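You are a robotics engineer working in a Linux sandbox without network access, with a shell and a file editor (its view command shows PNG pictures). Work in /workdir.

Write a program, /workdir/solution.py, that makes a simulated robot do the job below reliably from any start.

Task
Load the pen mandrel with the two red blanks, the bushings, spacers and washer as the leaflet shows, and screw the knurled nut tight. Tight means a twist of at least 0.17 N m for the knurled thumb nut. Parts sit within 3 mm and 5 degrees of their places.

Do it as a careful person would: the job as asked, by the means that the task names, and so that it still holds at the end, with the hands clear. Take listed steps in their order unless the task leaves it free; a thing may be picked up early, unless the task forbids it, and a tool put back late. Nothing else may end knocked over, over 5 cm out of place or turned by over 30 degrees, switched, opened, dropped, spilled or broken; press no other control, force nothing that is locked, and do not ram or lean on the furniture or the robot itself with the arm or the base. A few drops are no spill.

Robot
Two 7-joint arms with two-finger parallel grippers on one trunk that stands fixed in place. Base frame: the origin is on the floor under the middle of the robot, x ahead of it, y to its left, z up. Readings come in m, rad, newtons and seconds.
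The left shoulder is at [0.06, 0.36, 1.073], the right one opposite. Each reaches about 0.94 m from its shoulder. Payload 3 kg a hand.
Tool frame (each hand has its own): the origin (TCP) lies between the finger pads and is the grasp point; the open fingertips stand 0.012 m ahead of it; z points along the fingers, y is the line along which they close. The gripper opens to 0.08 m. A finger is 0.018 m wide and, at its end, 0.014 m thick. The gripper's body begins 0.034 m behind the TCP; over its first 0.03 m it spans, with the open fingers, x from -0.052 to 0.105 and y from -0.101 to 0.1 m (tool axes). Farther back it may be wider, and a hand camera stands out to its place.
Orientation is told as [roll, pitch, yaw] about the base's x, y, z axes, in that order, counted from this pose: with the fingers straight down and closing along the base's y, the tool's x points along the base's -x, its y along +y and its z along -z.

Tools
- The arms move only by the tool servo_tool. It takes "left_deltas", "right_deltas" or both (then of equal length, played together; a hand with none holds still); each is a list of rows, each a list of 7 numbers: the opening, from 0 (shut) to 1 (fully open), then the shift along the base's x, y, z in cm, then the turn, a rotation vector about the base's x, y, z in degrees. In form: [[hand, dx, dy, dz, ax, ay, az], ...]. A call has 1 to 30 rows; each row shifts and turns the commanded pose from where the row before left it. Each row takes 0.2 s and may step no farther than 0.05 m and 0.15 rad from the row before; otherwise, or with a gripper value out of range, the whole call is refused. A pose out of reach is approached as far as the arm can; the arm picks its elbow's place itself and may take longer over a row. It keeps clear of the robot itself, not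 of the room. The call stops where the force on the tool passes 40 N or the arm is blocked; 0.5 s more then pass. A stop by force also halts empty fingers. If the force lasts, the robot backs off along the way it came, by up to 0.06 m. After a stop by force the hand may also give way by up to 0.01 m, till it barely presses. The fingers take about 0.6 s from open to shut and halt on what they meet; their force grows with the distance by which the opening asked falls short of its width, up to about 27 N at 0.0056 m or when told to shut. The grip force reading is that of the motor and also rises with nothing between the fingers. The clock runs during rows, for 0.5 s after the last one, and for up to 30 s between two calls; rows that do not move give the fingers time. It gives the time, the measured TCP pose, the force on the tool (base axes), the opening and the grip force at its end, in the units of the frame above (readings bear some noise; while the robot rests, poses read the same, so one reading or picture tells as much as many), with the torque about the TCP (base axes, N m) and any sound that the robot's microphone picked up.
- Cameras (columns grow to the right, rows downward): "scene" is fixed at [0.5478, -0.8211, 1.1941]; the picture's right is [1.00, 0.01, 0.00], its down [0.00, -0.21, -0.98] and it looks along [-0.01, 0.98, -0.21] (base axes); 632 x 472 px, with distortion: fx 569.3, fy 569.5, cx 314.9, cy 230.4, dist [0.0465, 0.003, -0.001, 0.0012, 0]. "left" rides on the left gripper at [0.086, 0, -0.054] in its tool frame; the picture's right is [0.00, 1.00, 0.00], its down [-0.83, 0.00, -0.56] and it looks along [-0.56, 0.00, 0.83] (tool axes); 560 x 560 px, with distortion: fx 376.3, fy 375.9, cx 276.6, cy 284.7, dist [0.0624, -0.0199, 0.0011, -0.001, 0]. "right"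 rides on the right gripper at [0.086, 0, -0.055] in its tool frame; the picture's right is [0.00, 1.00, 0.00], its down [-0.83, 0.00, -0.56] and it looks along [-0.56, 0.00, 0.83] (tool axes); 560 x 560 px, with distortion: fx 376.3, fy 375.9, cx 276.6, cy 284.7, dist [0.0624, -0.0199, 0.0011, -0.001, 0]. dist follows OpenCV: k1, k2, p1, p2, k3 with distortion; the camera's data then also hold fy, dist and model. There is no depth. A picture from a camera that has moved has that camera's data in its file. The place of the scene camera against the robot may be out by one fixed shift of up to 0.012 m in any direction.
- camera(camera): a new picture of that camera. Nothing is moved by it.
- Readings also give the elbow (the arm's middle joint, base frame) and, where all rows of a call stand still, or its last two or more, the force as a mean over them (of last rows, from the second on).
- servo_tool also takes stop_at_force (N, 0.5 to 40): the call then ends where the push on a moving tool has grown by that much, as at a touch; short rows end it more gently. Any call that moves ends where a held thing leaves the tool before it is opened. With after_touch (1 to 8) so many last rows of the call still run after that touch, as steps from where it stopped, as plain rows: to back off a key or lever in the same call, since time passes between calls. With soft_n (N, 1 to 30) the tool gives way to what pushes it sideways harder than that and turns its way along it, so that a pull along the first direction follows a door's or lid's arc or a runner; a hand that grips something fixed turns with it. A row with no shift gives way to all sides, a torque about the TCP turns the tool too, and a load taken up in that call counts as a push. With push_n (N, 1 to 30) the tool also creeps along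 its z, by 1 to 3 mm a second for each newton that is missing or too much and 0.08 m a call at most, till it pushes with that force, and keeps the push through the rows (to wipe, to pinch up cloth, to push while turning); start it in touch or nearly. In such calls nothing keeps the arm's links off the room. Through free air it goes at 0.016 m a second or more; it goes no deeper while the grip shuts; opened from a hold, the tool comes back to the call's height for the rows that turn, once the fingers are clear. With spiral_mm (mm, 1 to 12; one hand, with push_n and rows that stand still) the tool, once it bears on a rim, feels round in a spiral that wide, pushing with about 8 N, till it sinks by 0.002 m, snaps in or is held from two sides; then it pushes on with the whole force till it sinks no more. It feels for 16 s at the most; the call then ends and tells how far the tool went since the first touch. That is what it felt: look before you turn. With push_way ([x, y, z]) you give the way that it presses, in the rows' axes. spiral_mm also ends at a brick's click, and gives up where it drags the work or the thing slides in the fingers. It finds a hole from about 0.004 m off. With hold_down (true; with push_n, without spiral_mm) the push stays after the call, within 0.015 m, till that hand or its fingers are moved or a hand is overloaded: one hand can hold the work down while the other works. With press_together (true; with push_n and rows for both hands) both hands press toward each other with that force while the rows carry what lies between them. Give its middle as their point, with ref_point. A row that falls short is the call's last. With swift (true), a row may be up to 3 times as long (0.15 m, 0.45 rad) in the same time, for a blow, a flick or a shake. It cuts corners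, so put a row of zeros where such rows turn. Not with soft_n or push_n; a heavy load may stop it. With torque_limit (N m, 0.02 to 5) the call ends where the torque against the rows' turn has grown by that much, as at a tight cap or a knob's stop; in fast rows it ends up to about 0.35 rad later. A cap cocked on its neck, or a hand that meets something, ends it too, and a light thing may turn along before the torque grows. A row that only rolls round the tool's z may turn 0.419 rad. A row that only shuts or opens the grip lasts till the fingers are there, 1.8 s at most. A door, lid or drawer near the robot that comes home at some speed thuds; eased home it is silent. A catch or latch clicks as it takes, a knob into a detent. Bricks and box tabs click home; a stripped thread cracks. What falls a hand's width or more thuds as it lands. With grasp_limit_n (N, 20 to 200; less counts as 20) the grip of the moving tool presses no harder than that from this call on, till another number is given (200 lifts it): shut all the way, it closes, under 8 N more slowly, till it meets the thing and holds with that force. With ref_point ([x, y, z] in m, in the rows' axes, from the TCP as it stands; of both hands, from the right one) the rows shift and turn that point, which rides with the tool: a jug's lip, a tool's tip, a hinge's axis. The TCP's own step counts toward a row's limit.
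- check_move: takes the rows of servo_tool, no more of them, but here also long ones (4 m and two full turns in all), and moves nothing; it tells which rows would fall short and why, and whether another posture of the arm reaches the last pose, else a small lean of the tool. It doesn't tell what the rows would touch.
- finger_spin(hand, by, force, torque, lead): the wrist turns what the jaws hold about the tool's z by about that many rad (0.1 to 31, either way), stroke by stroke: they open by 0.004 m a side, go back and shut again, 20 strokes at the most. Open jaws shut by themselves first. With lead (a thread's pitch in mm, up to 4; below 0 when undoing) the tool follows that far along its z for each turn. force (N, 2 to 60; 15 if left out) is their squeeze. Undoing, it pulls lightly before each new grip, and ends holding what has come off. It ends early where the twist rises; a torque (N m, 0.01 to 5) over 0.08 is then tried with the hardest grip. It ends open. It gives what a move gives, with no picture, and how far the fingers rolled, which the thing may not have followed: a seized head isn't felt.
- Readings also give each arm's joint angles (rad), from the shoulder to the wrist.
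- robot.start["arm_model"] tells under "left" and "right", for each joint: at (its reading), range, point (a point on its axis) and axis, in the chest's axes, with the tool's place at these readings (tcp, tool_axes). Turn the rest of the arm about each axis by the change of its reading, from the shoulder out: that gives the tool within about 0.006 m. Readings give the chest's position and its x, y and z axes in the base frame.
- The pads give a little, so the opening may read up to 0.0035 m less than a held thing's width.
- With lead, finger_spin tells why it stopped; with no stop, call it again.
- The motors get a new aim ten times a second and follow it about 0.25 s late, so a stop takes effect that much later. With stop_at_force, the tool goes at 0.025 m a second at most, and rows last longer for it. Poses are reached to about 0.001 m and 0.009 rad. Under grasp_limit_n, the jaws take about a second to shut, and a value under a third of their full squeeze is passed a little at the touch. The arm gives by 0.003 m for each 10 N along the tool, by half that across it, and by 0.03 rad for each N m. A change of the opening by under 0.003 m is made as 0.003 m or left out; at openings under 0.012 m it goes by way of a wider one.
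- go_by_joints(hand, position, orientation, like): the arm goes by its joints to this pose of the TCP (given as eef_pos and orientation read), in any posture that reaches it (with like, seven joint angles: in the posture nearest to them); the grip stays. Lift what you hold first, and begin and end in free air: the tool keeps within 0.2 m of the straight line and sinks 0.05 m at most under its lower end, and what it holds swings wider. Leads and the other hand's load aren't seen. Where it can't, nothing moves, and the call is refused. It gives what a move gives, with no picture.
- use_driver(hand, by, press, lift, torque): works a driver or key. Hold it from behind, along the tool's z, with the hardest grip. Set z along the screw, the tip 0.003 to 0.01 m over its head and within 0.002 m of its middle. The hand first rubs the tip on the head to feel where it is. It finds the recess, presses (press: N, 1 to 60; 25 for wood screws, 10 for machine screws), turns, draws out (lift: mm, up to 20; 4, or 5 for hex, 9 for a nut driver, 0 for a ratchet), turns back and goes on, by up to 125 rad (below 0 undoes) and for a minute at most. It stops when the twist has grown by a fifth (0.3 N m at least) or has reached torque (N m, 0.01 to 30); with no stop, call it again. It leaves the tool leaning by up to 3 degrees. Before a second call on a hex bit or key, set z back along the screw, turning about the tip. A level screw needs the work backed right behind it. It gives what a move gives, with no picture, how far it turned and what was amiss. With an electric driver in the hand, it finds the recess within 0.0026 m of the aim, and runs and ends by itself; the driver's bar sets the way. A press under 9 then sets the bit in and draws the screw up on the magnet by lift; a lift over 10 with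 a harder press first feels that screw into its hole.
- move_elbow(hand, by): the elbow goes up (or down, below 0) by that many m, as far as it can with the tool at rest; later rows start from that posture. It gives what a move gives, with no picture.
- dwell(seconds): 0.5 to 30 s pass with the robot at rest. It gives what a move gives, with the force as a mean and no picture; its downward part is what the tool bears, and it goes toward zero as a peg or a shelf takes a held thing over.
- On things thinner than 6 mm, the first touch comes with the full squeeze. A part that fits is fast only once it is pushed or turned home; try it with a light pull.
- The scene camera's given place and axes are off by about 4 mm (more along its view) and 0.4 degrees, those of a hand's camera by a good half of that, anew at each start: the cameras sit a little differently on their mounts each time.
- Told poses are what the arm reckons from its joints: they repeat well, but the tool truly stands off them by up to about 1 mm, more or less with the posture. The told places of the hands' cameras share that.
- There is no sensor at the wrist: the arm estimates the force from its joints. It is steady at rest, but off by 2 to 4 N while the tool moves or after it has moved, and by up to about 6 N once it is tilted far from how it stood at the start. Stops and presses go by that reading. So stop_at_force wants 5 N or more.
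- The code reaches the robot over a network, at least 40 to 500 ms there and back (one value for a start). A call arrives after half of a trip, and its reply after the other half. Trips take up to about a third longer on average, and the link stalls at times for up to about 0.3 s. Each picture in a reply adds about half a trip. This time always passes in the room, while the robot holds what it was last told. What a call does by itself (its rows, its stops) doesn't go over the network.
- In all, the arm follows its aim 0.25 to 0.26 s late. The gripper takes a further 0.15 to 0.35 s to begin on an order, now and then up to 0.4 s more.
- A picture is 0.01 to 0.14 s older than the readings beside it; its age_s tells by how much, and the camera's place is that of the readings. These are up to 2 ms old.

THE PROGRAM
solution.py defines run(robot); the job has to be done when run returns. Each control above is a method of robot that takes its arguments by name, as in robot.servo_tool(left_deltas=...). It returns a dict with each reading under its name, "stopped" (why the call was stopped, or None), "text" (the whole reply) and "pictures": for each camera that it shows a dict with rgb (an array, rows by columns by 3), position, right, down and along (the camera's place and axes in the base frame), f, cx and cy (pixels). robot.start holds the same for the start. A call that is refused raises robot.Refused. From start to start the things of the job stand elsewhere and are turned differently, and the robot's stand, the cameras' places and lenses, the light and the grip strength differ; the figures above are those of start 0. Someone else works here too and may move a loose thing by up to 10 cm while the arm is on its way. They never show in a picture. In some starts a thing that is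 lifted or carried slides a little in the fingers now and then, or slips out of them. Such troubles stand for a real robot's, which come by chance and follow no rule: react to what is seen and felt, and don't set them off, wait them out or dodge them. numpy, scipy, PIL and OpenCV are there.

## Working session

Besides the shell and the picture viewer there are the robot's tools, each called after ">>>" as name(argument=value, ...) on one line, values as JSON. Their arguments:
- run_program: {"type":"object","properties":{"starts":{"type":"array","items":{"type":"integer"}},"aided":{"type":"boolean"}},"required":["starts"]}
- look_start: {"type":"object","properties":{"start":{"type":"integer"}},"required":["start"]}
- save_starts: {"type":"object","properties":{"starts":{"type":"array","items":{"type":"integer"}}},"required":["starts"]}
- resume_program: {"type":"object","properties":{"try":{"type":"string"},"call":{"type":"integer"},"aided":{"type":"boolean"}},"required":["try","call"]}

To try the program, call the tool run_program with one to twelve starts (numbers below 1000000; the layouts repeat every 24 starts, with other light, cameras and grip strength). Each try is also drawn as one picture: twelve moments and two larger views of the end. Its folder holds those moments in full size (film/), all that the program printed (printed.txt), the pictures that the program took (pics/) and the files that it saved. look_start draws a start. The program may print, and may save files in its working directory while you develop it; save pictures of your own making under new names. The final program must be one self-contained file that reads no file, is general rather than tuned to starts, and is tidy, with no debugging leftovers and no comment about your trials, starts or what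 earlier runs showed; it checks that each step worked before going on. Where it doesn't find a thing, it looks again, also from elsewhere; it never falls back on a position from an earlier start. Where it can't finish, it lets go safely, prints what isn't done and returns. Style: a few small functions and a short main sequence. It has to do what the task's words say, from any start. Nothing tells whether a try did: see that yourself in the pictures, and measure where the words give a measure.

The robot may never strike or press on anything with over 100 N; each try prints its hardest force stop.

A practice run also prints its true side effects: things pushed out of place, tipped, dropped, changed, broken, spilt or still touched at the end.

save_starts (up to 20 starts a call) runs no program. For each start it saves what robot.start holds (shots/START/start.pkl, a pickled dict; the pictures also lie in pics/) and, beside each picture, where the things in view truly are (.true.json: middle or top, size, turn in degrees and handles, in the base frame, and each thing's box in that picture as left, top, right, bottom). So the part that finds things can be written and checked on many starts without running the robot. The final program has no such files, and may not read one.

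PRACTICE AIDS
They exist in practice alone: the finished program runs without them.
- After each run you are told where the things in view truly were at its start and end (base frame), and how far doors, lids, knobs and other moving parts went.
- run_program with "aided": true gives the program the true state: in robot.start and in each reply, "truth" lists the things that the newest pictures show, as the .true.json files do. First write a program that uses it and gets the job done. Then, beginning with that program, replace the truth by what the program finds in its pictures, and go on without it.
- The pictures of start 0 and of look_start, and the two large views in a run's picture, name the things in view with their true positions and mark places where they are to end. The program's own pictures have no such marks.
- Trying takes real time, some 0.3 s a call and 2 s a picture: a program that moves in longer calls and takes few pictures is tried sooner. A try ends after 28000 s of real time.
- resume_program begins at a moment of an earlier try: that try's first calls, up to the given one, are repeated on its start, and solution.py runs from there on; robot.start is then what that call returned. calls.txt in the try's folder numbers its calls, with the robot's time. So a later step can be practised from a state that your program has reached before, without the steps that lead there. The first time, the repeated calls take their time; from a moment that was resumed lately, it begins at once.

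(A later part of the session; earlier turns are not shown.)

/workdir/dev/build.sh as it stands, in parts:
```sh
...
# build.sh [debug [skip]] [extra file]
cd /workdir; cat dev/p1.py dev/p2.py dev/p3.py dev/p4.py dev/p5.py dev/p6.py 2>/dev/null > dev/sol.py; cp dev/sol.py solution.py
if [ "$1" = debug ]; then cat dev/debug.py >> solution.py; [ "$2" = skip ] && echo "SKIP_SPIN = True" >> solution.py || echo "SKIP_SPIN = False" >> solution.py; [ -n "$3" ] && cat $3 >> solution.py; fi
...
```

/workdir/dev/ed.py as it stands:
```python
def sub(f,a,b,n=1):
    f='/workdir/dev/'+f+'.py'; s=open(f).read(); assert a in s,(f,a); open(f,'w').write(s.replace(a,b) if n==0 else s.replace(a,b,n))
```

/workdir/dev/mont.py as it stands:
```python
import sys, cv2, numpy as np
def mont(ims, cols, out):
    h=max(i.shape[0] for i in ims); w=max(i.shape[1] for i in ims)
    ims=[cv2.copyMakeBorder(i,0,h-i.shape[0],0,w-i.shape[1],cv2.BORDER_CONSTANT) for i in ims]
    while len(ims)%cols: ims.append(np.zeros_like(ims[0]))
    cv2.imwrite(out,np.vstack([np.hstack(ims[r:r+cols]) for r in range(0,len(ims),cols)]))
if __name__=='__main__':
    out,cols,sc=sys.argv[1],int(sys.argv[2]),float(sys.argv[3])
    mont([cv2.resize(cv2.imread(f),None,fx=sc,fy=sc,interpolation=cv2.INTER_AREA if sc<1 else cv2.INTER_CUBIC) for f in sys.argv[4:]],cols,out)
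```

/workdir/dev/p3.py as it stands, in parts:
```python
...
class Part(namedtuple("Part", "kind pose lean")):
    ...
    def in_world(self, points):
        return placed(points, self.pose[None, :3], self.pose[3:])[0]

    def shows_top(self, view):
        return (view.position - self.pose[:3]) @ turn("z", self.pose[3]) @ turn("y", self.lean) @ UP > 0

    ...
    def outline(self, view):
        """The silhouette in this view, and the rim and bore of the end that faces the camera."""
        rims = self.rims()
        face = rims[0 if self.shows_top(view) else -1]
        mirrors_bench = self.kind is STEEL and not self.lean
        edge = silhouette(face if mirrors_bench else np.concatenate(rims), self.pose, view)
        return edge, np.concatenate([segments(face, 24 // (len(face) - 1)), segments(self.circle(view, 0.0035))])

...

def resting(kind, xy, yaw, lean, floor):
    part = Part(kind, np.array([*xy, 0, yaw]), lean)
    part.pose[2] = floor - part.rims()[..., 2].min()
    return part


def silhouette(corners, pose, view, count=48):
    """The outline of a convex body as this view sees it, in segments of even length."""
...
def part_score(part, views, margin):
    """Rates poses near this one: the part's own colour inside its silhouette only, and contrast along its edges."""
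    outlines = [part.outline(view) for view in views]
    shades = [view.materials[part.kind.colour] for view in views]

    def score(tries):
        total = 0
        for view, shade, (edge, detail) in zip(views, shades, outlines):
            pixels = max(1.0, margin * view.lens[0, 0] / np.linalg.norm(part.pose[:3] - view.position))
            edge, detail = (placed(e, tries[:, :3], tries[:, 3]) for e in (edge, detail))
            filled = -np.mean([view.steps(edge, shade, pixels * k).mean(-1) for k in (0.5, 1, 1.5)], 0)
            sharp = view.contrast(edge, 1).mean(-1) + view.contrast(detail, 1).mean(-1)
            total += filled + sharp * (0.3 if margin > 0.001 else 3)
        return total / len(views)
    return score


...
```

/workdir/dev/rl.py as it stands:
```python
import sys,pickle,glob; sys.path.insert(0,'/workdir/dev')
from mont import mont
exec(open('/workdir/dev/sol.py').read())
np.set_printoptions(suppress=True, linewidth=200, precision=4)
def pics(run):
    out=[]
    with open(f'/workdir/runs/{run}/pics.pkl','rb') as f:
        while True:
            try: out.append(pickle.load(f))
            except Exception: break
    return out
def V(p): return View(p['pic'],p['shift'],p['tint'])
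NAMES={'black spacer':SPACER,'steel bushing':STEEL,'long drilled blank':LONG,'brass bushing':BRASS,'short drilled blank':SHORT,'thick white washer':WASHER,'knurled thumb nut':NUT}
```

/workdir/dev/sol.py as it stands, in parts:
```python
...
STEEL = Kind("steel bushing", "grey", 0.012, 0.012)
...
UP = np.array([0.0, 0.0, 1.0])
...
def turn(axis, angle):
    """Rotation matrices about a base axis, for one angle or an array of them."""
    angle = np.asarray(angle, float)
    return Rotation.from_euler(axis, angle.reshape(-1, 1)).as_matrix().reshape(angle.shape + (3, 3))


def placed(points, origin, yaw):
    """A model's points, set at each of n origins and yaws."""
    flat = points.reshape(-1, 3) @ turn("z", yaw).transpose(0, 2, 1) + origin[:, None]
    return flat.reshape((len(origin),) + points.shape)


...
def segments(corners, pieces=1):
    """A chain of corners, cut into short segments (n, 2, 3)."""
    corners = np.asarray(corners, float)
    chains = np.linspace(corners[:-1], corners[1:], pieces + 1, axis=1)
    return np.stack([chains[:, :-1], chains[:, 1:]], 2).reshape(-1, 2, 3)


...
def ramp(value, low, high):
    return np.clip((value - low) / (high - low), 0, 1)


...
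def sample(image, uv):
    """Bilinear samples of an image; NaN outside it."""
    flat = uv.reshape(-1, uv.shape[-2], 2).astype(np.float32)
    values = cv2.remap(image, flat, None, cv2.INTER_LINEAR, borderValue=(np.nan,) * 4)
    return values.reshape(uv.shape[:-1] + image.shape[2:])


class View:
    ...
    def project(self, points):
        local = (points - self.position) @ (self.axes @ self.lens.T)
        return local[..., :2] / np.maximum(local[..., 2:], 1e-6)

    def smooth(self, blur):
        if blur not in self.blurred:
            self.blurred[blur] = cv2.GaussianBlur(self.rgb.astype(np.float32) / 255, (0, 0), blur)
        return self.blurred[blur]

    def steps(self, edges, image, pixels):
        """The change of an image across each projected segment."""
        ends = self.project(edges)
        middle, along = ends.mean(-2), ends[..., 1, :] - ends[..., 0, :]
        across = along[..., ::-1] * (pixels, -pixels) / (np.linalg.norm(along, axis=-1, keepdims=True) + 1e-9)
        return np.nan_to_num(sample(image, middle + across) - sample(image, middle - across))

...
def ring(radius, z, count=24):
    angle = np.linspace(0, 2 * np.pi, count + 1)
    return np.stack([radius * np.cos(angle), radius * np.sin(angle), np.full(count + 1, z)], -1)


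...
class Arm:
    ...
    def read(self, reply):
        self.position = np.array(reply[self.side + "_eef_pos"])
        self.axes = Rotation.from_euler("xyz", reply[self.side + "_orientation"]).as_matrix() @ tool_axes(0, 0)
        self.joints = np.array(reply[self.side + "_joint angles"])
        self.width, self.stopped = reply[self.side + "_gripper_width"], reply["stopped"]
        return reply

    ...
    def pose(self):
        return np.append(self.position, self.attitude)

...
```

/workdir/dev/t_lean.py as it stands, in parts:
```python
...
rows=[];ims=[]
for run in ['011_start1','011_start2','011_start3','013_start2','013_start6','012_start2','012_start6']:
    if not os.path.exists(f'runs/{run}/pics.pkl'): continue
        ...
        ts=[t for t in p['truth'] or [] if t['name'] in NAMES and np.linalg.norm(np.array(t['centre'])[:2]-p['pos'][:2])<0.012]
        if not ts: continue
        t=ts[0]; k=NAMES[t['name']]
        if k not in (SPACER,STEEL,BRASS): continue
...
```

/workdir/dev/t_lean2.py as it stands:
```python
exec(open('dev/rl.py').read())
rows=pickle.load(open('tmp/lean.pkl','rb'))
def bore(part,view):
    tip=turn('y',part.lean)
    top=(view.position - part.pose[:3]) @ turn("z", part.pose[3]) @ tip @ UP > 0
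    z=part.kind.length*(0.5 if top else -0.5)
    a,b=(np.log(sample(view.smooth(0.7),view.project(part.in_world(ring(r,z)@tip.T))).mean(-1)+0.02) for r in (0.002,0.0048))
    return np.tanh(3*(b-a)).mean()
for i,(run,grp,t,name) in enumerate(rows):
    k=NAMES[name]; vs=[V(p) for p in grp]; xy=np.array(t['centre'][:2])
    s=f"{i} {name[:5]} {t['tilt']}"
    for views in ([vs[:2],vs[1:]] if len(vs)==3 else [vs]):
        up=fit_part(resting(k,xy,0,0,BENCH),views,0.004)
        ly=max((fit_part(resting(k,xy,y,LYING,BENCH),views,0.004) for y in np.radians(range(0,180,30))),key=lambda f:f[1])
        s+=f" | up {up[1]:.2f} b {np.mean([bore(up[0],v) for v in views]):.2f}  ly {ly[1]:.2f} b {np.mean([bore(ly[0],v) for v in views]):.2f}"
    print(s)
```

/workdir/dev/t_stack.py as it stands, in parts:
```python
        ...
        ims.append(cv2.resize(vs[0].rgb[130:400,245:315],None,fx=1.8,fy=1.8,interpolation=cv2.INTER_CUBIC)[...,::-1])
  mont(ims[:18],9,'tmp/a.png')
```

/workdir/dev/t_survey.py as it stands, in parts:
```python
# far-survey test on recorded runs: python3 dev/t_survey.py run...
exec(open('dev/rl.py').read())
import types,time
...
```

```bash
cd /workdir && cut -c1-420 runs/014_start6/dbg.txt | head -120
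```

```text
[11 548.4]   camera_shift = [-0.0014  0.0025  0.0041]
[24 569.4]   camera_shift = [-0.0004  0.0007  0.0024]
[24 569.4]   find_shaft = [0.636 0.   ]
[34 583.9]   fit_tip = ([0.6371 0.0014 1.015 ] 0.647)
[34 583.9]   fit_block = 0.785
[49 609.6]   fit_tip = ([0.6368 0.0001 1.015 ] 0.588)
[49 609.6]   fit_block = 0.793
[49 609.6]   find_parts = ((0.887 <short blank [0.5492 0.152  0.81  ] 25.4 lean 90>) (0.784 <long blank [0.6117 0.1707 0.81  ] 73.7 lean 90>) (0.778 <thumb nut [ 0.6699 -0.1044  0.812 ] -64.7 lean 90>) (0.883 <brass bushing [ 0.759  -0.0347  0.807 ] 33.2 lean 90>) (0.923 <white washer [ 0.8044 -0.22    0.8045] 0.0 lean 0>) (0.851 <black spacer [ 0.7283 -0.1546  0.8065] 127.4 lean 90>) (0.722 <steel bushing [0.4709 0.
[49 609.6]   find_parts = ()
[49 609.6] > pick (<black spacer [ 0.7283 -0.1546  0.8065] 127.4 lean 90> <right h-53 t-40 s0.2 m9.7>)
[51 625.6]     right hand out of reach, approached as far as the arm can row 12 (row 12: the arm is stretched; short by 0.009 m and 0.122 rad)
[51 625.6]    move right False [ 0.6873 -0.0844  1.0917] err [-41.   70.2  -0.3] [0.9, 1.9, -0.6] 
[56 638.5]   fit_part = (<black spacer [ 0.7305 -0.1538  0.8065] 125.5 lean 90> 1.218)
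[58 641.9]   fit_part = (<black spacer [ 0.7306 -0.1541  0.8065] 124.6 lean 90> 1.278)
[58 641.9]   identify = (<black spacer [ 0.7305 -0.1539  0.8065] 125.6 lean 90> 1.228)
[60 645.4]   fit_part = (<black spacer [ 0.7306 -0.1541  0.8065] 125.8 lean 90> 1.051)
[60 645.4]   identify = (<black spacer [ 0.7308 -0.1545  0.8065] 126.2 lean 90> 0.975)
[62 649.3]   pick = [-0.0069  0.      0.0074]
[62 649.3] > thread (<right h30 t50 s-0.2 m11.9> black spacer [-0.0069  0.      0.0074])
[63 655.5]    move right True [ 0.6272 -0.0042  1.0358] err [-0.8  0.8  0.4] [0.2, 1.1, 1.2] 
[64 655.5]    TRUE held black spacer [-6.7  0.1  7.7] tilt 180 w 0.0124
[65 657.3]    move right True [ 0.6283 -0.0055  1.0257] err [ 0.3 -0.5  0.3] [-0.7, 0.8, 0.9] 
[66 659.8]    move right True [ 0.6279 -0.0049  1.0107] err [-0.1  0.1 -0.7] [1.0, 0.6, 2.0] 
[67 661.7]    move right True [ 0.6275 -0.0047  0.9927] err [-0.4  0.2 -0.3] [-4.5, 0.2, 3.1] 
[68 663.6]    heard thud
[68 663.6]   thread = None
[68 663.6] > on_stack (black spacer)
[76 675.3]   change = 1.307
[76 675.3]   on_stack = True
[76 675.3] > pick (<steel bushing [0.4709 0.203  0.806 ] 0.0 lean 0> <left h-20 t0 s0.0 m9.8>)
[84 699.4]   fit_part = (<steel bushing [0.4701 0.204  0.806 ] 0.0 lean 0> 0.890)
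[86 702.9]   fit_part = (<steel bushing [0.4688 0.2052 0.806 ] 0.0 lean 0> 0.902)
[86 702.9]   identify = (<steel bushing [0.4697 0.2046 0.806 ] 0.0 lean 0> 0.902)
[88 706.3]   fit_part = (<steel bushing [0.4691 0.2051 0.806 ] 0.0 lean 0> 0.859)
[88 706.3]   identify = (<steel bushing [0.4685 0.2054 0.806 ] 0.0 lean 0> 0.891)
[90 710.4]   pick = [-0.0005  0.      0.0077]
[90 710.4] > thread (<left h-30 t0 s0.0 m9.2> steel bushing [-0.0005  0.      0.0077])
[91 713.9]    move left True [0.6375 0.0016 1.0431] err [ 0.8 -0.   0.4] [1.1, 0.5, -0.9] 
[93 715.7]    move left True [0.6368 0.0015 1.0323] err [ 0.1 -0.1 -0.4] [0.9, 0.6, -0.7] 
[94 718.1]    move left False [0.6365 0.0016 1.0286] err [-0.2 -0.   9.9] [0.6, 0.9, -1.2] row 8 (left hand): the force on the tool changed by as much as w
[95 719.2]    move left True [0.6386 0.0006 1.032 ] err [ 0.1 -0.  -0.7] [1.0, 1.2, -1.3] 
[96 721.4]    move left False [0.6386 0.0007 1.0284] err [0.1 0.1 9.7] [1.0, 1.3, -0.6] row 8 (left hand): the force on the tool changed by as much as w
[97 722.7]    move left True [0.6352 0.0021 1.0331] err [ 0.2 -0.5  0.4] [0.8, 1.2, -0.8] 
[98 725.1]    move left False [0.6353 0.0027 1.0284] err [0.3 0.1 9.7] [0.9, 1.0, -0.4] row 8 (left hand): the force on the tool changed by as much as w
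[99 726.3]    move left True [0.6375 0.003  1.0322] err [ 0.   0.1 -0.5] [0.9, 0.5, -0.5] 
[100 728.6]    move left False [0.6379 0.0028 1.0284] err [ 0.4 -0.1  9.7] [1.6, 0.5, -0.3] row 8 (left hand): the force on the tool changed by as much as w
[101 729.9]    move left True [0.6359 0.0004 1.0323] err [-0.1  0.1 -0.4] [1.5, 0.6, -0.6] 
[102 732.3]    move left False [0.6363 0.0006 1.0286] err [0.3 0.3 9.9] [1.0, 0.7, -0.5] row 8 (left hand): the force on the tool changed by as much as w
[103 733.6]    move left True [ 0.6407 -0.0001  1.0324] err [ 0.5  0.3 -0.3] [0.1, 1.3, -0.8] 
[104 735.9]    move left True [ 0.6416 -0.0011  1.025 ] err [ 1.4 -0.7  6.3] [4.1, -1.0, 10.1] 
[105 737.1]    move left False [ 0.6418 -0.0014  1.0248] err [ 8.5 -5.  -7.9] [0.3, 0.7, 0.4] row 2 (left hand): the force on the tool changed by as much as w
[106 738.8]    move left False [ 0.6407 -0.0007  1.0261] err [ 7.4 -4.3  7.4] [1.0, 0.7, 2.6] row 5 (left hand): the force on the tool changed by as much as w
[106 738.8] SETBACK in thread the steel bushing did not go onto the shaft
[107 739.9] > put_down (<left h-20 t0 s0.0 m9.8> steel bushing)
[113 754.3]   put_down = None
[114 755.4] > on_stack (steel bushing)
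[123 773.7]   change = 0.118
[123 773.7]   on_stack = False
[147 809.5]   find_parts = ((0.954 <short blank [0.5492 0.1519 0.81  ] 205.9 lean 90>) (0.943 <long blank [0.6122 0.1711 0.81  ] 73.7 lean 90>) (0.828 <thumb nut [ 0.6695 -0.1046  0.812 ] 295.1 lean 90>) (0.913 <brass bushing [ 0.7606 -0.0342  0.807 ] 24.3 lean 90>) (0.965 <white washer [ 0.8045 -0.2203  0.8045] 0.0 lean 0>) (0.744 <steel bushing [0.474  0.2017 0.806 ] 0.0 lean 0>))
[147 809.5]   find_parts = ()
[147 809.5] > pick (<steel bushing [0.474  0.2017 0.806 ] 0.0 lean 0> <left h-20 t0 s0.0 m10.5>)
[152 833.3]   fit_part = (<steel bushing [0.4723 0.2027 0.806 ] 0.0 lean 0> 0.970)
[154 836.8]   fit_part = (<steel bushing [0.4714 0.2031 0.806 ] 0.0 lean 0> 1.082)
[154 836.8]   identify = (<steel bushing [0.4723 0.2026 0.806 ] 0.0 lean 0> 0.976)
[156 840.2]   fit_part = (<steel bushing [0.4712 0.2032 0.806 ] 0.0 lean 0> 0.971)
[156 840.2]   identify = (<steel bushing [0.4705 0.2035 0.806 ] 0.0 lean 0> 1.056)
[158 844.2]   pick = [ 0.0005 -0.      0.0083]
[158 844.2] > thread (<left h-30 t0 s0.0 m10.5> steel bushing [ 0.0005 -0.      0.0083])
[159 847.7]    move left True [ 0.6384 -0.      1.0434] err [ 0.8 -1.1  0.1] [1.5, 0.6, -1.0] 
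[161 849.5]    move left True [0.6371 0.0024 1.0334] err [-0.5  1.3  0.1] [0.6, 0.8, -1.0] 
[162 852.0]    move left False [0.6382 0.0007 1.029 ] err [ 0.6 -0.4  9.7] [0.4, 0.4, -0.8] row 8 (left hand): the force on the tool changed by as much as w
[163 853.0]    move left True [0.6382 0.0004 1.0331] err [-1.1  0.3 -0.2] [0.1, 0.5, -1.6] 
[164 855.2]    move left False [0.6391 0.0005 1.029 ] err [-0.2  0.4  9.7] [0.6, 1.0, -0.7] row 8 (left hand): the force on the tool changed by as much as w
[165 856.5]    move left True [0.6355 0.0021 1.0332] err [-0.4 -0.  -0.1] [1.0, 1.3, -1.0] 
[166 858.8]    move left False [0.6368 0.002  1.0289] err [ 0.9 -0.1  9.6] [0.6, 1.3, -0.7] row 8 (left hand): the force on the tool changed by as much as w
[167 859.9]    move left True [0.6385 0.002  1.0328] err [ 0.2 -0.4 -0.5] [0.3, 1.1, -1.4] 
[168 862.4]    move left False [0.6382 0.0021 1.029 ] err [-0.1 -0.3  9.7] [0.5, 0.7, -1.3] row 8 (left hand): the force on the tool changed by as much as w
[169 863.7]    move left True [0.6378 0.0003 1.0331] err [ 1.   0.5 -0.2] [0.4, 0.2, -1.0] 
[170 866.0]    move left False [0.637 0.    1.029] err [0.2 0.2 9.7] [0.5, 0.1, -1.2] row 8 (left hand): the force on the tool changed by as much as w
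[171 867.2]    move left True [ 0.6416 -0.0007  1.0327] err [ 0.6  0.2 -0.6] [0.9, 0.0, -1.2] 
[172 869.6]    move left True [ 0.6416 -0.0014  1.0261] err [ 0.6 -0.5  6.8] [4.2, -1.6, 8.1] 
[173 870.8]    move left False [ 0.6411 -0.0012  1.0266] err [ 7.  -4.3 -6.7] [0.2, 0.4, -0.8] row 3 (left hand): the force on the tool changed by as much as w
[174 872.5]    move left False [ 0.641  -0.001   1.0268] err [ 6.9 -4.1  7.5] [0.9, 0.7, -0.5] row 5 (left hand): the force on the tool changed by as much as w
[174 872.5] SETBACK in thread the steel bushing did not go onto the shaft
[175 873.6] > put_down (<left h-20 t0 s0.0 m10.5> steel bushing)
[181 887.9]   put_down = None
[182 889.0] > on_stack (steel bushing)
[191 907.7]   change = 0.069
[191 907.7]   on_stack = False
[216 944.9]   find_parts = ((0.836 <short blank [0.5492 0.152  0.81  ] 204.9 lean 90>) (0.796 <long blank [0.6116 0.1705 0.81  ] 73.3 lean 90>) (0.812 <thumb nut [ 0.6704 -0.104   0.812 ] -64.2 lean 90>) (1.071 <brass bushing [ 0.7607 -0.0343  0.807 ] 29.1 lean 90>) (0.840 <white washer [ 0.8039 -0.2198  0.8045] 0.0 lean 0>) (0.711 <steel bushing [0.4764 0.2009 0.806 ] 0.0 lean 0>))
[216 944.9]   find_parts = ()
[216 944.9] > pick (<steel bushing [0.4764 0.2009 0.806 ] 0.0 lean 0> <left h-20 t0 s0.0 m10.5>)
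[220 967.8]   fit_part = (<steel bushing [0.4748 0.2013 0.806 ] 0.0 lean 0> 0.988)
[222 971.2]   fit_part = (<steel bushing [0.4736 0.2019 0.806 ] 0.0 lean 0> 1.092)
[222 971.2]   identify = (<steel bushing [0.4738 0.2018 0.806 ] 0.0 lean 0> 0.992)
[224 974.8]   fit_part = (<steel bushing [0.4737 0.2019 0.806 ] 0.0 lean 0> 0.972)
[224 974.8]   identify = (<steel bushing [0.4732 0.2019 0.806 ] 0.0 lean 0> 1.053)
[226 978.5]   pick = [ 0.0006 -0.      0.0075]
[226 978.5] > thread (<left h-30 t0 s0.0 m10.2> steel bushing [ 0.0006 -0.      0.0075])
[227 981.9]    move left True [0.638  0.0018 1.0432] err [0.4 0.7 0.7] [1.6, 0.3, -0.6] 
[229 983.8]    move left True [0.6378 0.0013 1.0314] err [ 0.2  0.2 -1.1] [2.3, 0.6, -0.3] 
[230 986.2]    move left False [0.6379 0.0014 1.0282] err [0.3 0.3 9.7] [2.1, 0.7, -0.3] row 8 (left hand): the force on the tool changed by as much as w
[231 987.3]    move left True [ 0.6394 -0.0002  1.0319] err [ 0.  -0.3 -0.6] [1.5, 0.6, -0.3] 
[232 989.6]    move left True [ 0.6415 -0.0017  1.0254] err [ 2.1 -1.8  6.9] [5.2, -1.7, 8.4] 
[233 990.8]    move left False [ 0.6412 -0.0007  1.0256] err [ 5.3 -2.8 -6.9] [1.6, -0.9, 0.4] row 2 (left hand): the force on the tool changed by as much as w
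[234 992.6]    move left False [ 0.6412 -0.0006  1.0255] err [ 5.3 -2.7  7. ] [2.9, -1.2, -0.2] row 6 (left hand): the force on the tool changed by as much as w
[235 993.9]    move left True [0.6384 0.0028 1.0325] err [0.  0.4 0. ] [1.9, -0.8, -1.1] 
[236 996.3]    move left False [0.6388 0.0027 1.0281] err [0.4 0.3 9.6] [1.4, -0.8, -0.4] row 8 (left hand): the force on the tool changed by as much as w
[237 997.6]    move left True [ 0.6367 -0.0007  1.0316] err [-0.2 -0.5 -0.9] [0.8, -1.4, -1.1] 
[238 1000.1]    move left False [ 0.6365 -0.0001  1.028 ] err [-0.4  0.1  9.5] [1.0, -1.1, -1.0] row 8 (left hand): the force on the tool changed by as much as w
[239 1001.4]    move left True [ 0.6411 -0.0008  1.032 ] err [ 0.   0.1 -0.5] [0.7, -0.8, -2.1] 
[240 1003.6]    move left True [ 0.6425 -0.0021  1.0237] err [ 1.4 -1.2  5.2] [3.8, -2.2, 6.0] 
[241 1006.1]    move left True [ 0.6433 -0.0018  0.9902] err [ 0.8  0.3 -2.8] [7.2, -3.7, 0.9] 
[242 1008.0]   thread = None
[242 1008.0] > on_stack (steel bushing)
[251 1026.6]   change = 0.066
[251 1026.6]   on_stack = False
[276 1063.0]   find_parts = ((0.743 <short blank [0.5494 0.1521 0.81  ] 25.6 lean 90>) (0.794 <long blank [0.6117 0.1708 0.81  ] 73.7 lean 90>) (0.673 <thumb nut [ 0.6695 -0.1047  0.812 ] 301.4 lean 90>) (0.831 <brass bushing [ 0.7595 -0.0345  0.807 ] 32.8 lean 90>) (0.866 <white washer [ 0.8028 -0.2201  0.8045] 0.0 lean 0>) (0.685 <steel bushing [ 0.8242 -0.1352  0.806 ] 128.5 lean 90>))
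[276 1063.0]   find_parts = ()
[276 1063.0] SETBACK in plan_shift no hand has room to take the steel bushing
```

```bash
cd /workdir && cat > dev/crops.py <<'EOF'
# crops.py run n1 n2 ... : crops round the point below the TCP
exec(open('dev/rl.py').read())
run=sys.argv[1]; ns=list(map(int,sys.argv[2:])); ims=[]
for p in pics(run):
    if p['n'] in ns:
        v=V(p); pt=p['pos'].copy()
        if p['tag'].startswith('pick'): pt[2]=0.808
        u=v.project(pt).round().astype(int); r=int(376*0.022/np.linalg.norm(v.position-pt))
        c=np.pad(v.rgb,((200,200),(200,200),(0,0)))[u[1]+200-r:u[1]+200+r,u[0]+200-r:u[0]+200+r,::-1]
        c=cv2.resize(c,(260,260),interpolation=cv2.INTER_CUBIC); cv2.putText(c,str(p['n']),(2,12),0,0.45,(255,0,0),1); ims.append(c)
mont(ims,min(len(ims),4 if len(ims)<=8 else 6),'tmp/a.png')
EOF
python3 dev/crops.py 014_start6 84 86 88 92 152 154 156 160
```

```text
(no output)
```

View /workdir/tmp/a.png

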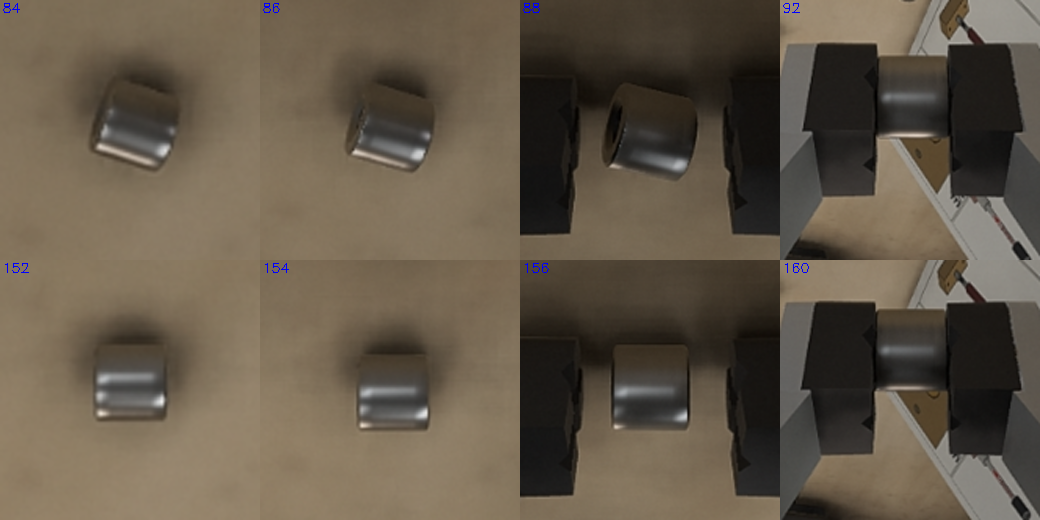

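```bash
cd /workdir && python3 - <<'EOF'
import sys; sys.path.insert(0,'dev')
from ed import sub
s=open('dev/p3.py').read()
a=s.index('    def shows_top'); b=s.index('def resting')
s=s[:a]+'''    def toward(self, view):
        """The direction to the camera, before the yaw."""
        ray = (view.position - self.pose[:3]) @ turn("z", self.pose[3])
        return ray / np.linalg.norm(ray)

    def facing(self, view):
        """1 if the camera looks straight at the part's top, -1 if at its foot."""
        return self.toward(view) @ turn("y", self.lean) @ UP

    def circle(self, view, radius):
        """A circle on the end that faces the camera."""
        return ring(radius, np.copysign(self.kind.length / 2, self.facing(view))) @ turn("y", self.lean).T

    def outlines(self, view):
        """The edge of what shows in the part's own colour, the silhouette, and the near end's rim and bore."""
        rims, ray = self.rims(), self.toward(view)
        face, coloured = rims[0 if self.facing(view) > 0 else -1], np.concatenate(rims)
        if self.kind is STEEL:  # grey only where it mirrors the ceiling rather than the bench
            normals = coloured * (0, 1, 1) / (STEEL.width / 2)
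            mirrored = 2 * (normals @ ray) * normals[:, 2] - ray[2]
            coloured = coloured[(mirrored > 0) & (normals @ ray > 0)] if self.lean else face
        return (silhouette(coloured, self.pose, view), silhouette(np.concatenate(rims), self.pose, view),
                np.concatenate([segments(face, 24 // (len(face) - 1)), segments(self.circle(view, 0.0035))]))

    def hollow(self, view):
        """Whether the bore shows darker than the face all round it, from -1 to 1; 0 if seen edge on."""
        bore, face = (sample(view.smooth(0.7), view.project(self.in_world(self.circle(view, radius)))).mean(-1)
                      for radius in (0.002, 0.0048))
        darker = np.nan_to_num(np.tanh(3 * np.log((face + 0.02) / (bore + 0.02))))
        return np.sort(darker)[:len(darker) // 2].mean() * ramp(abs(self.facing(view)), 0.25, 0.55)


'''+s[b:]
open('dev/p3.py','w').write(s)
sub('p3','part.outline(view)','part.outlines(view)')
sub('p3','''        for view, shade, (edge, detail) in zip(views, shades, outlines):''','''        for view, shade, edges in zip(views, shades, outlines):''')
sub('p3','''            edge, detail = (placed(e, tries[:, :3], tries[:, 3]) for e in (edge, detail))
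            filled = -np.mean([view.steps(edge, shade''','''            coloured, edge, detail = (placed(e, tries[:, :3], tries[:, 3]) for e in edges)
            filled = -np.mean([view.steps(coloured, shade''')
EOF
dev/build.sh
sed -i "s/'012_start2','012_start6'\]/'014_start6']/" dev/t_lean.py
python3 - <<'EOF'
s=open('/workdir/dev/t_lean.py').read()
s=s.replace("        if not ts: continue\n","        if not ts and run=='014_start6' and 'steel' in p['tag']: ts=[dict(name='steel bushing',tilt=90,centre=[*p['pos'][:2],.806])]\n        if not ts: continue\n")
open('/workdir/dev/t_lean.py','w').write(s)
s=open('/workdir/dev/t_lean2.py').read()
s=s.replace("bore(up[0],v)","up[0].hollow(v)").replace("bore(ly[0],v)","ly[0].hollow(v)")
open('/workdir/dev/t_lean2.py','w').write(s)
EOF
(python3 dev/t_survey.py 014_start6 013_start2 009_start9 > tmp/o1.txt 2>&1 &) ; python3 dev/t_lean.py; python3 dev/t_lean2.py; sleep 30; cat tmp/o1.txt | grep -v "blank\|nut"
```

```text
1062 solution.py
39
0 black 0 | up 1.21 b 0.99  ly 0.82 b 0.05 | up 0.86 b 0.75  ly 0.55 b -0.22
1 steel 0 | up 1.43 b 1.00  ly 0.72 b 0.00 | up 1.36 b 1.00  ly 0.88 b 0.00
2 brass 0 | up 1.45 b 1.00  ly 1.07 b -0.12 | up 1.41 b 0.94  ly 1.04 b -0.19
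3 steel 0 | up 1.38 b 0.99  ly 0.72 b 0.00 | up 1.26 b 0.99  ly 0.80 b 0.00
4 black 0 | up 1.07 b 1.00  ly 0.67 b 0.05 | up 0.80 b 0.79  ly 0.48 b -0.16
5 black 0 | up 1.37 b 1.00  ly 0.97 b 0.00 | up 1.06 b 0.30  ly 0.81 b -0.20
6 steel 0 | up 1.40 b 1.00  ly 0.70 b 0.00 | up 1.31 b 0.99  ly 0.80 b 0.00
7 brass 0 | up 1.43 b 1.00  ly 1.08 b -0.07 | up 1.24 b 0.31  ly 1.04 b -0.13
8 steel 0 | up 1.50 b 1.00  ly 0.77 b 0.00 | up 1.32 b 0.92  ly 0.87 b 0.00
9 black 0 | up 0.93 b 0.98  ly 0.59 b 0.00 | up 0.55 b 0.61  ly 0.42 b 0.00
10 black 0 | up 0.85 b 1.00  ly 0.57 b 0.00 | up 0.68 b 0.85  ly 0.39 b -0.26
11 steel 0 | up 1.46 b 1.00  ly 0.85 b 0.00 | up 1.35 b 0.86  ly 0.72 b 0.00
12 brass 0 | up 1.46 b 1.00  ly 1.09 b -0.10 | up 1.24 b 0.53  ly 0.97 b -0.12
13 steel 0 | up 1.41 b 1.00  ly 0.71 b 0.00 | up 1.37 b 1.00  ly 0.88 b 0.00
14 black 0 | up 1.05 b 1.00  ly 0.71 b -0.16 | up 0.75 b 0.55  ly 0.48 b -0.33
15 brass 0 | up 1.31 b 0.42  ly 1.09 b -0.07 | up 1.08 b -0.11  ly 0.96 b -0.10
16 black 0 | up 0.97 b 0.78  ly 0.71 b -0.06 | up 0.68 b 0.51  ly 0.53 b 0.00
17 steel 0 | up 1.43 b 1.00  ly 0.90 b 0.00 | up 1.25 b 0.50  ly 0.82 b 0.00
18 steel 0 | up 1.29 b 0.82  ly 0.89 b 0.00 | up 1.08 b 0.48  ly 0.74 b 0.00
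19 brass 0 | up 1.46 b 0.98  ly 1.12 b -0.04 | up 1.19 b 0.47  ly 0.93 b -0.13
20 black 0 | up 1.26 b 0.96  ly 0.92 b -0.06 | up 1.13 b 0.49  ly 0.86 b -0.26
21 black 0 | up 0.92 b 0.96  ly 0.62 b -0.05 | up 0.60 b 0.50  ly 0.43 b 0.00
22 steel 0 | up 1.29 b 1.00  ly 0.75 b 0.00 | up 1.14 b 0.51  ly 0.70 b 0.00
23 black 90 | up 0.47 b -0.37  ly 0.98 b 0.00
24 black 90 | up 0.99 b -0.57  ly 1.20 b 0.10
25 black 90 | up 0.43 b -0.59  ly 0.99 b 0.35
26 black 90 | up 0.96 b -0.63  ly 1.16 b 0.04
27 black 90 | up 0.46 b -0.47  ly 1.09 b 0.24
28 black 90 | up 0.98 b -0.58  ly 1.19 b 0.05
29 black 90 | up 0.44 b -0.36  ly 0.89 b 0.00
30 black 90 | up 0.97 b -0.60  ly 1.18 b 0.04
31 black 90 | up 0.61 b -0.06  ly 1.06 b 0.00
32 black 90 | up 0.99 b -0.60  ly 1.22 b 0.17
33 black 90 | up 0.78 b -0.38  ly 1.08 b 0.00 | up 0.49 b -0.52  ly 0.81 b 0.02
34 steel 90 | up 0.79 b -0.27  ly 1.01 b 0.00 | up 0.76 b -0.63  ly 1.00 b 0.07
35 steel 90 | up 0.86 b -0.51  ly 1.03 b 0.00 | up 0.94 b -0.02  ly 1.01 b 0.00
36 steel 90 | up 0.84 b -0.58  ly 1.05 b 0.00 | up 0.93 b -0.07  ly 1.04 b 0.00
37 steel 90 | up 0.45 b -0.34  ly 0.51 b -0.00
38 steel 90 | up 0.55 b 0.08  ly 0.58 b 0.00 | up 0.53 b -0.05  ly 0.63 b 0.23
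```

```bash
cd /workdir && sleep 20; cat tmp/o1.txt | grep -v "blank\|nut"; python3 dev/crops.py 014_start6 220 222 224 228
```

```text
(no output)
```

```bash
cd /workdir && ps aux | grep t_survey | head -3; cat tmp/o1.txt | tail -50 | cut -c1-150
```

```text
agent     3894  0.0  0.0   4320  2664 ?        S    16:35   0:00 grep t_survey
014_start6 1 FALSE short blank [0.549 0.152 0.81  3.593] 1.6 0.89 None 99
014_start6 1 FALSE long blank [0.612 0.171 0.81  1.287] 1.6 0.92 None 99
014_start6 1 FALSE thumb nut [ 0.67  -0.105  0.812  5.151] 1.6 0.79 None 99
014_start6 1 FALSE brass bushing [ 0.761 -0.034  0.807  0.424] 1.6 0.9 None 99
014_start6 1 FALSE white washer [ 0.805 -0.22   0.804  0.   ] 0 0.94 None 99
014_start6 1 FALSE steel bushing [0.475 0.202 0.806 1.235] 1.6 0.88 None 99
014_start6 2 FALSE short blank [0.549 0.152 0.81  0.44 ] 1.6 0.8 None 99
014_start6 2 FALSE long blank [0.612 0.17  0.81  1.28 ] 1.6 0.75 None 99
014_start6 2 FALSE thumb nut [ 0.67  -0.104  0.812  5.134] 1.6 0.8 None 99
014_start6 2 FALSE brass bushing [ 0.761 -0.034  0.807  0.507] 1.6 0.97 None 99
014_start6 2 FALSE white washer [ 0.804 -0.22   0.804  0.   ] 0 0.8 None 99
014_start6 2 FALSE steel bushing [0.476 0.201 0.806 1.231] 1.6 0.86 None 99
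013_start2 1 FALSE short blank [ 0.766 -0.11   0.81  -0.026] 1.6 0.89 None 99
013_start2 1 FALSE long blank [0.476 0.301 0.81  0.897] 1.6 0.86 None 99
013_start2 1 FALSE thumb nut [ 0.693 -0.146  0.812 -0.822] 1.6 0.94 None 99
013_start2 1 FALSE brass bushing [ 0.788 -0.159  0.806  0.   ] 0 1.23 None 99
013_start2 1 FALSE black spacer [0.653 0.054 0.806 0.332] 1.6 0.7 None 99
013_start2 1 FALSE steel bushing [ 0.706 -0.08   0.806  0.   ] 0 1.15 None 99
013_start2 1 FALSE steel bushing [ 0.432  0.152  0.806 -0.148] 1.6 0.87 None 99
013_start2 2 FALSE long blank [0.475 0.301 0.81  0.881] 1.6 0.85 None 99
013_start2 2 FALSE short blank [ 0.766 -0.11   0.81  -0.029] 1.6 0.83 None 99
013_start2 2 FALSE thumb nut [ 0.693 -0.146  0.812  5.476] 1.6 1.05 None 99
013_start2 2 FALSE brass bushing [ 0.787 -0.159  0.806  0.   ] 0 1.22 None 99
013_start2 2 FALSE black spacer [0.653 0.054 0.806 0.357] 1.6 0.72 None 99
013_start2 2 FALSE steel bushing [ 0.706 -0.08   0.806  0.   ] 0 1.18 None 99
013_start2 2 FALSE steel bushing [0.432 0.152 0.806 2.932] 1.6 0.87 None 99
('black spacer', False) 6 [1.03 1.56] [1.12 2.13] [1.22 2.75]
('black spacer', True) 1 [0.78 1.82] [0.78 1.82] [0.78 1.82]
('brass bushing', False) 4 [1.19 1.71] [1.21 2.06] [1.23 2.27]
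('brass bushing', True) 1 [0.83 1.04] [0.83 1.04] [0.83 1.04]
('long blank', False) 3 [0.85 0.44] [1.04 1.48] [1.14 2.21]
('long blank', True) 2 [0.76 0.97] [0.78 1.33] [0.8  1.68]
('short blank', False) 4 [1.05 0.78] [1.07 1.03] [1.12 1.55]
('short blank', True) 1 [0.85 1.57] [0.85 1.57] [0.85 1.57]
('steel bushing', False) 6 [1.02 0.5 ] [1.06 1.53] [1.1  2.22]
('steel bushing', True) 2 [0.78 0.68] [0.82 1.18] [0.85 1.68]
('thumb nut', False) 4 [1.22 1.32] [1.26 1.62] [1.37 1.81]
('thumb nut', True) 1 [0.74 1.63] [0.74 1.63] [0.74 1.63]
('white washer', False) 5 [0.89 1.25] [1.09 1.41] [1.16 1.91]
```

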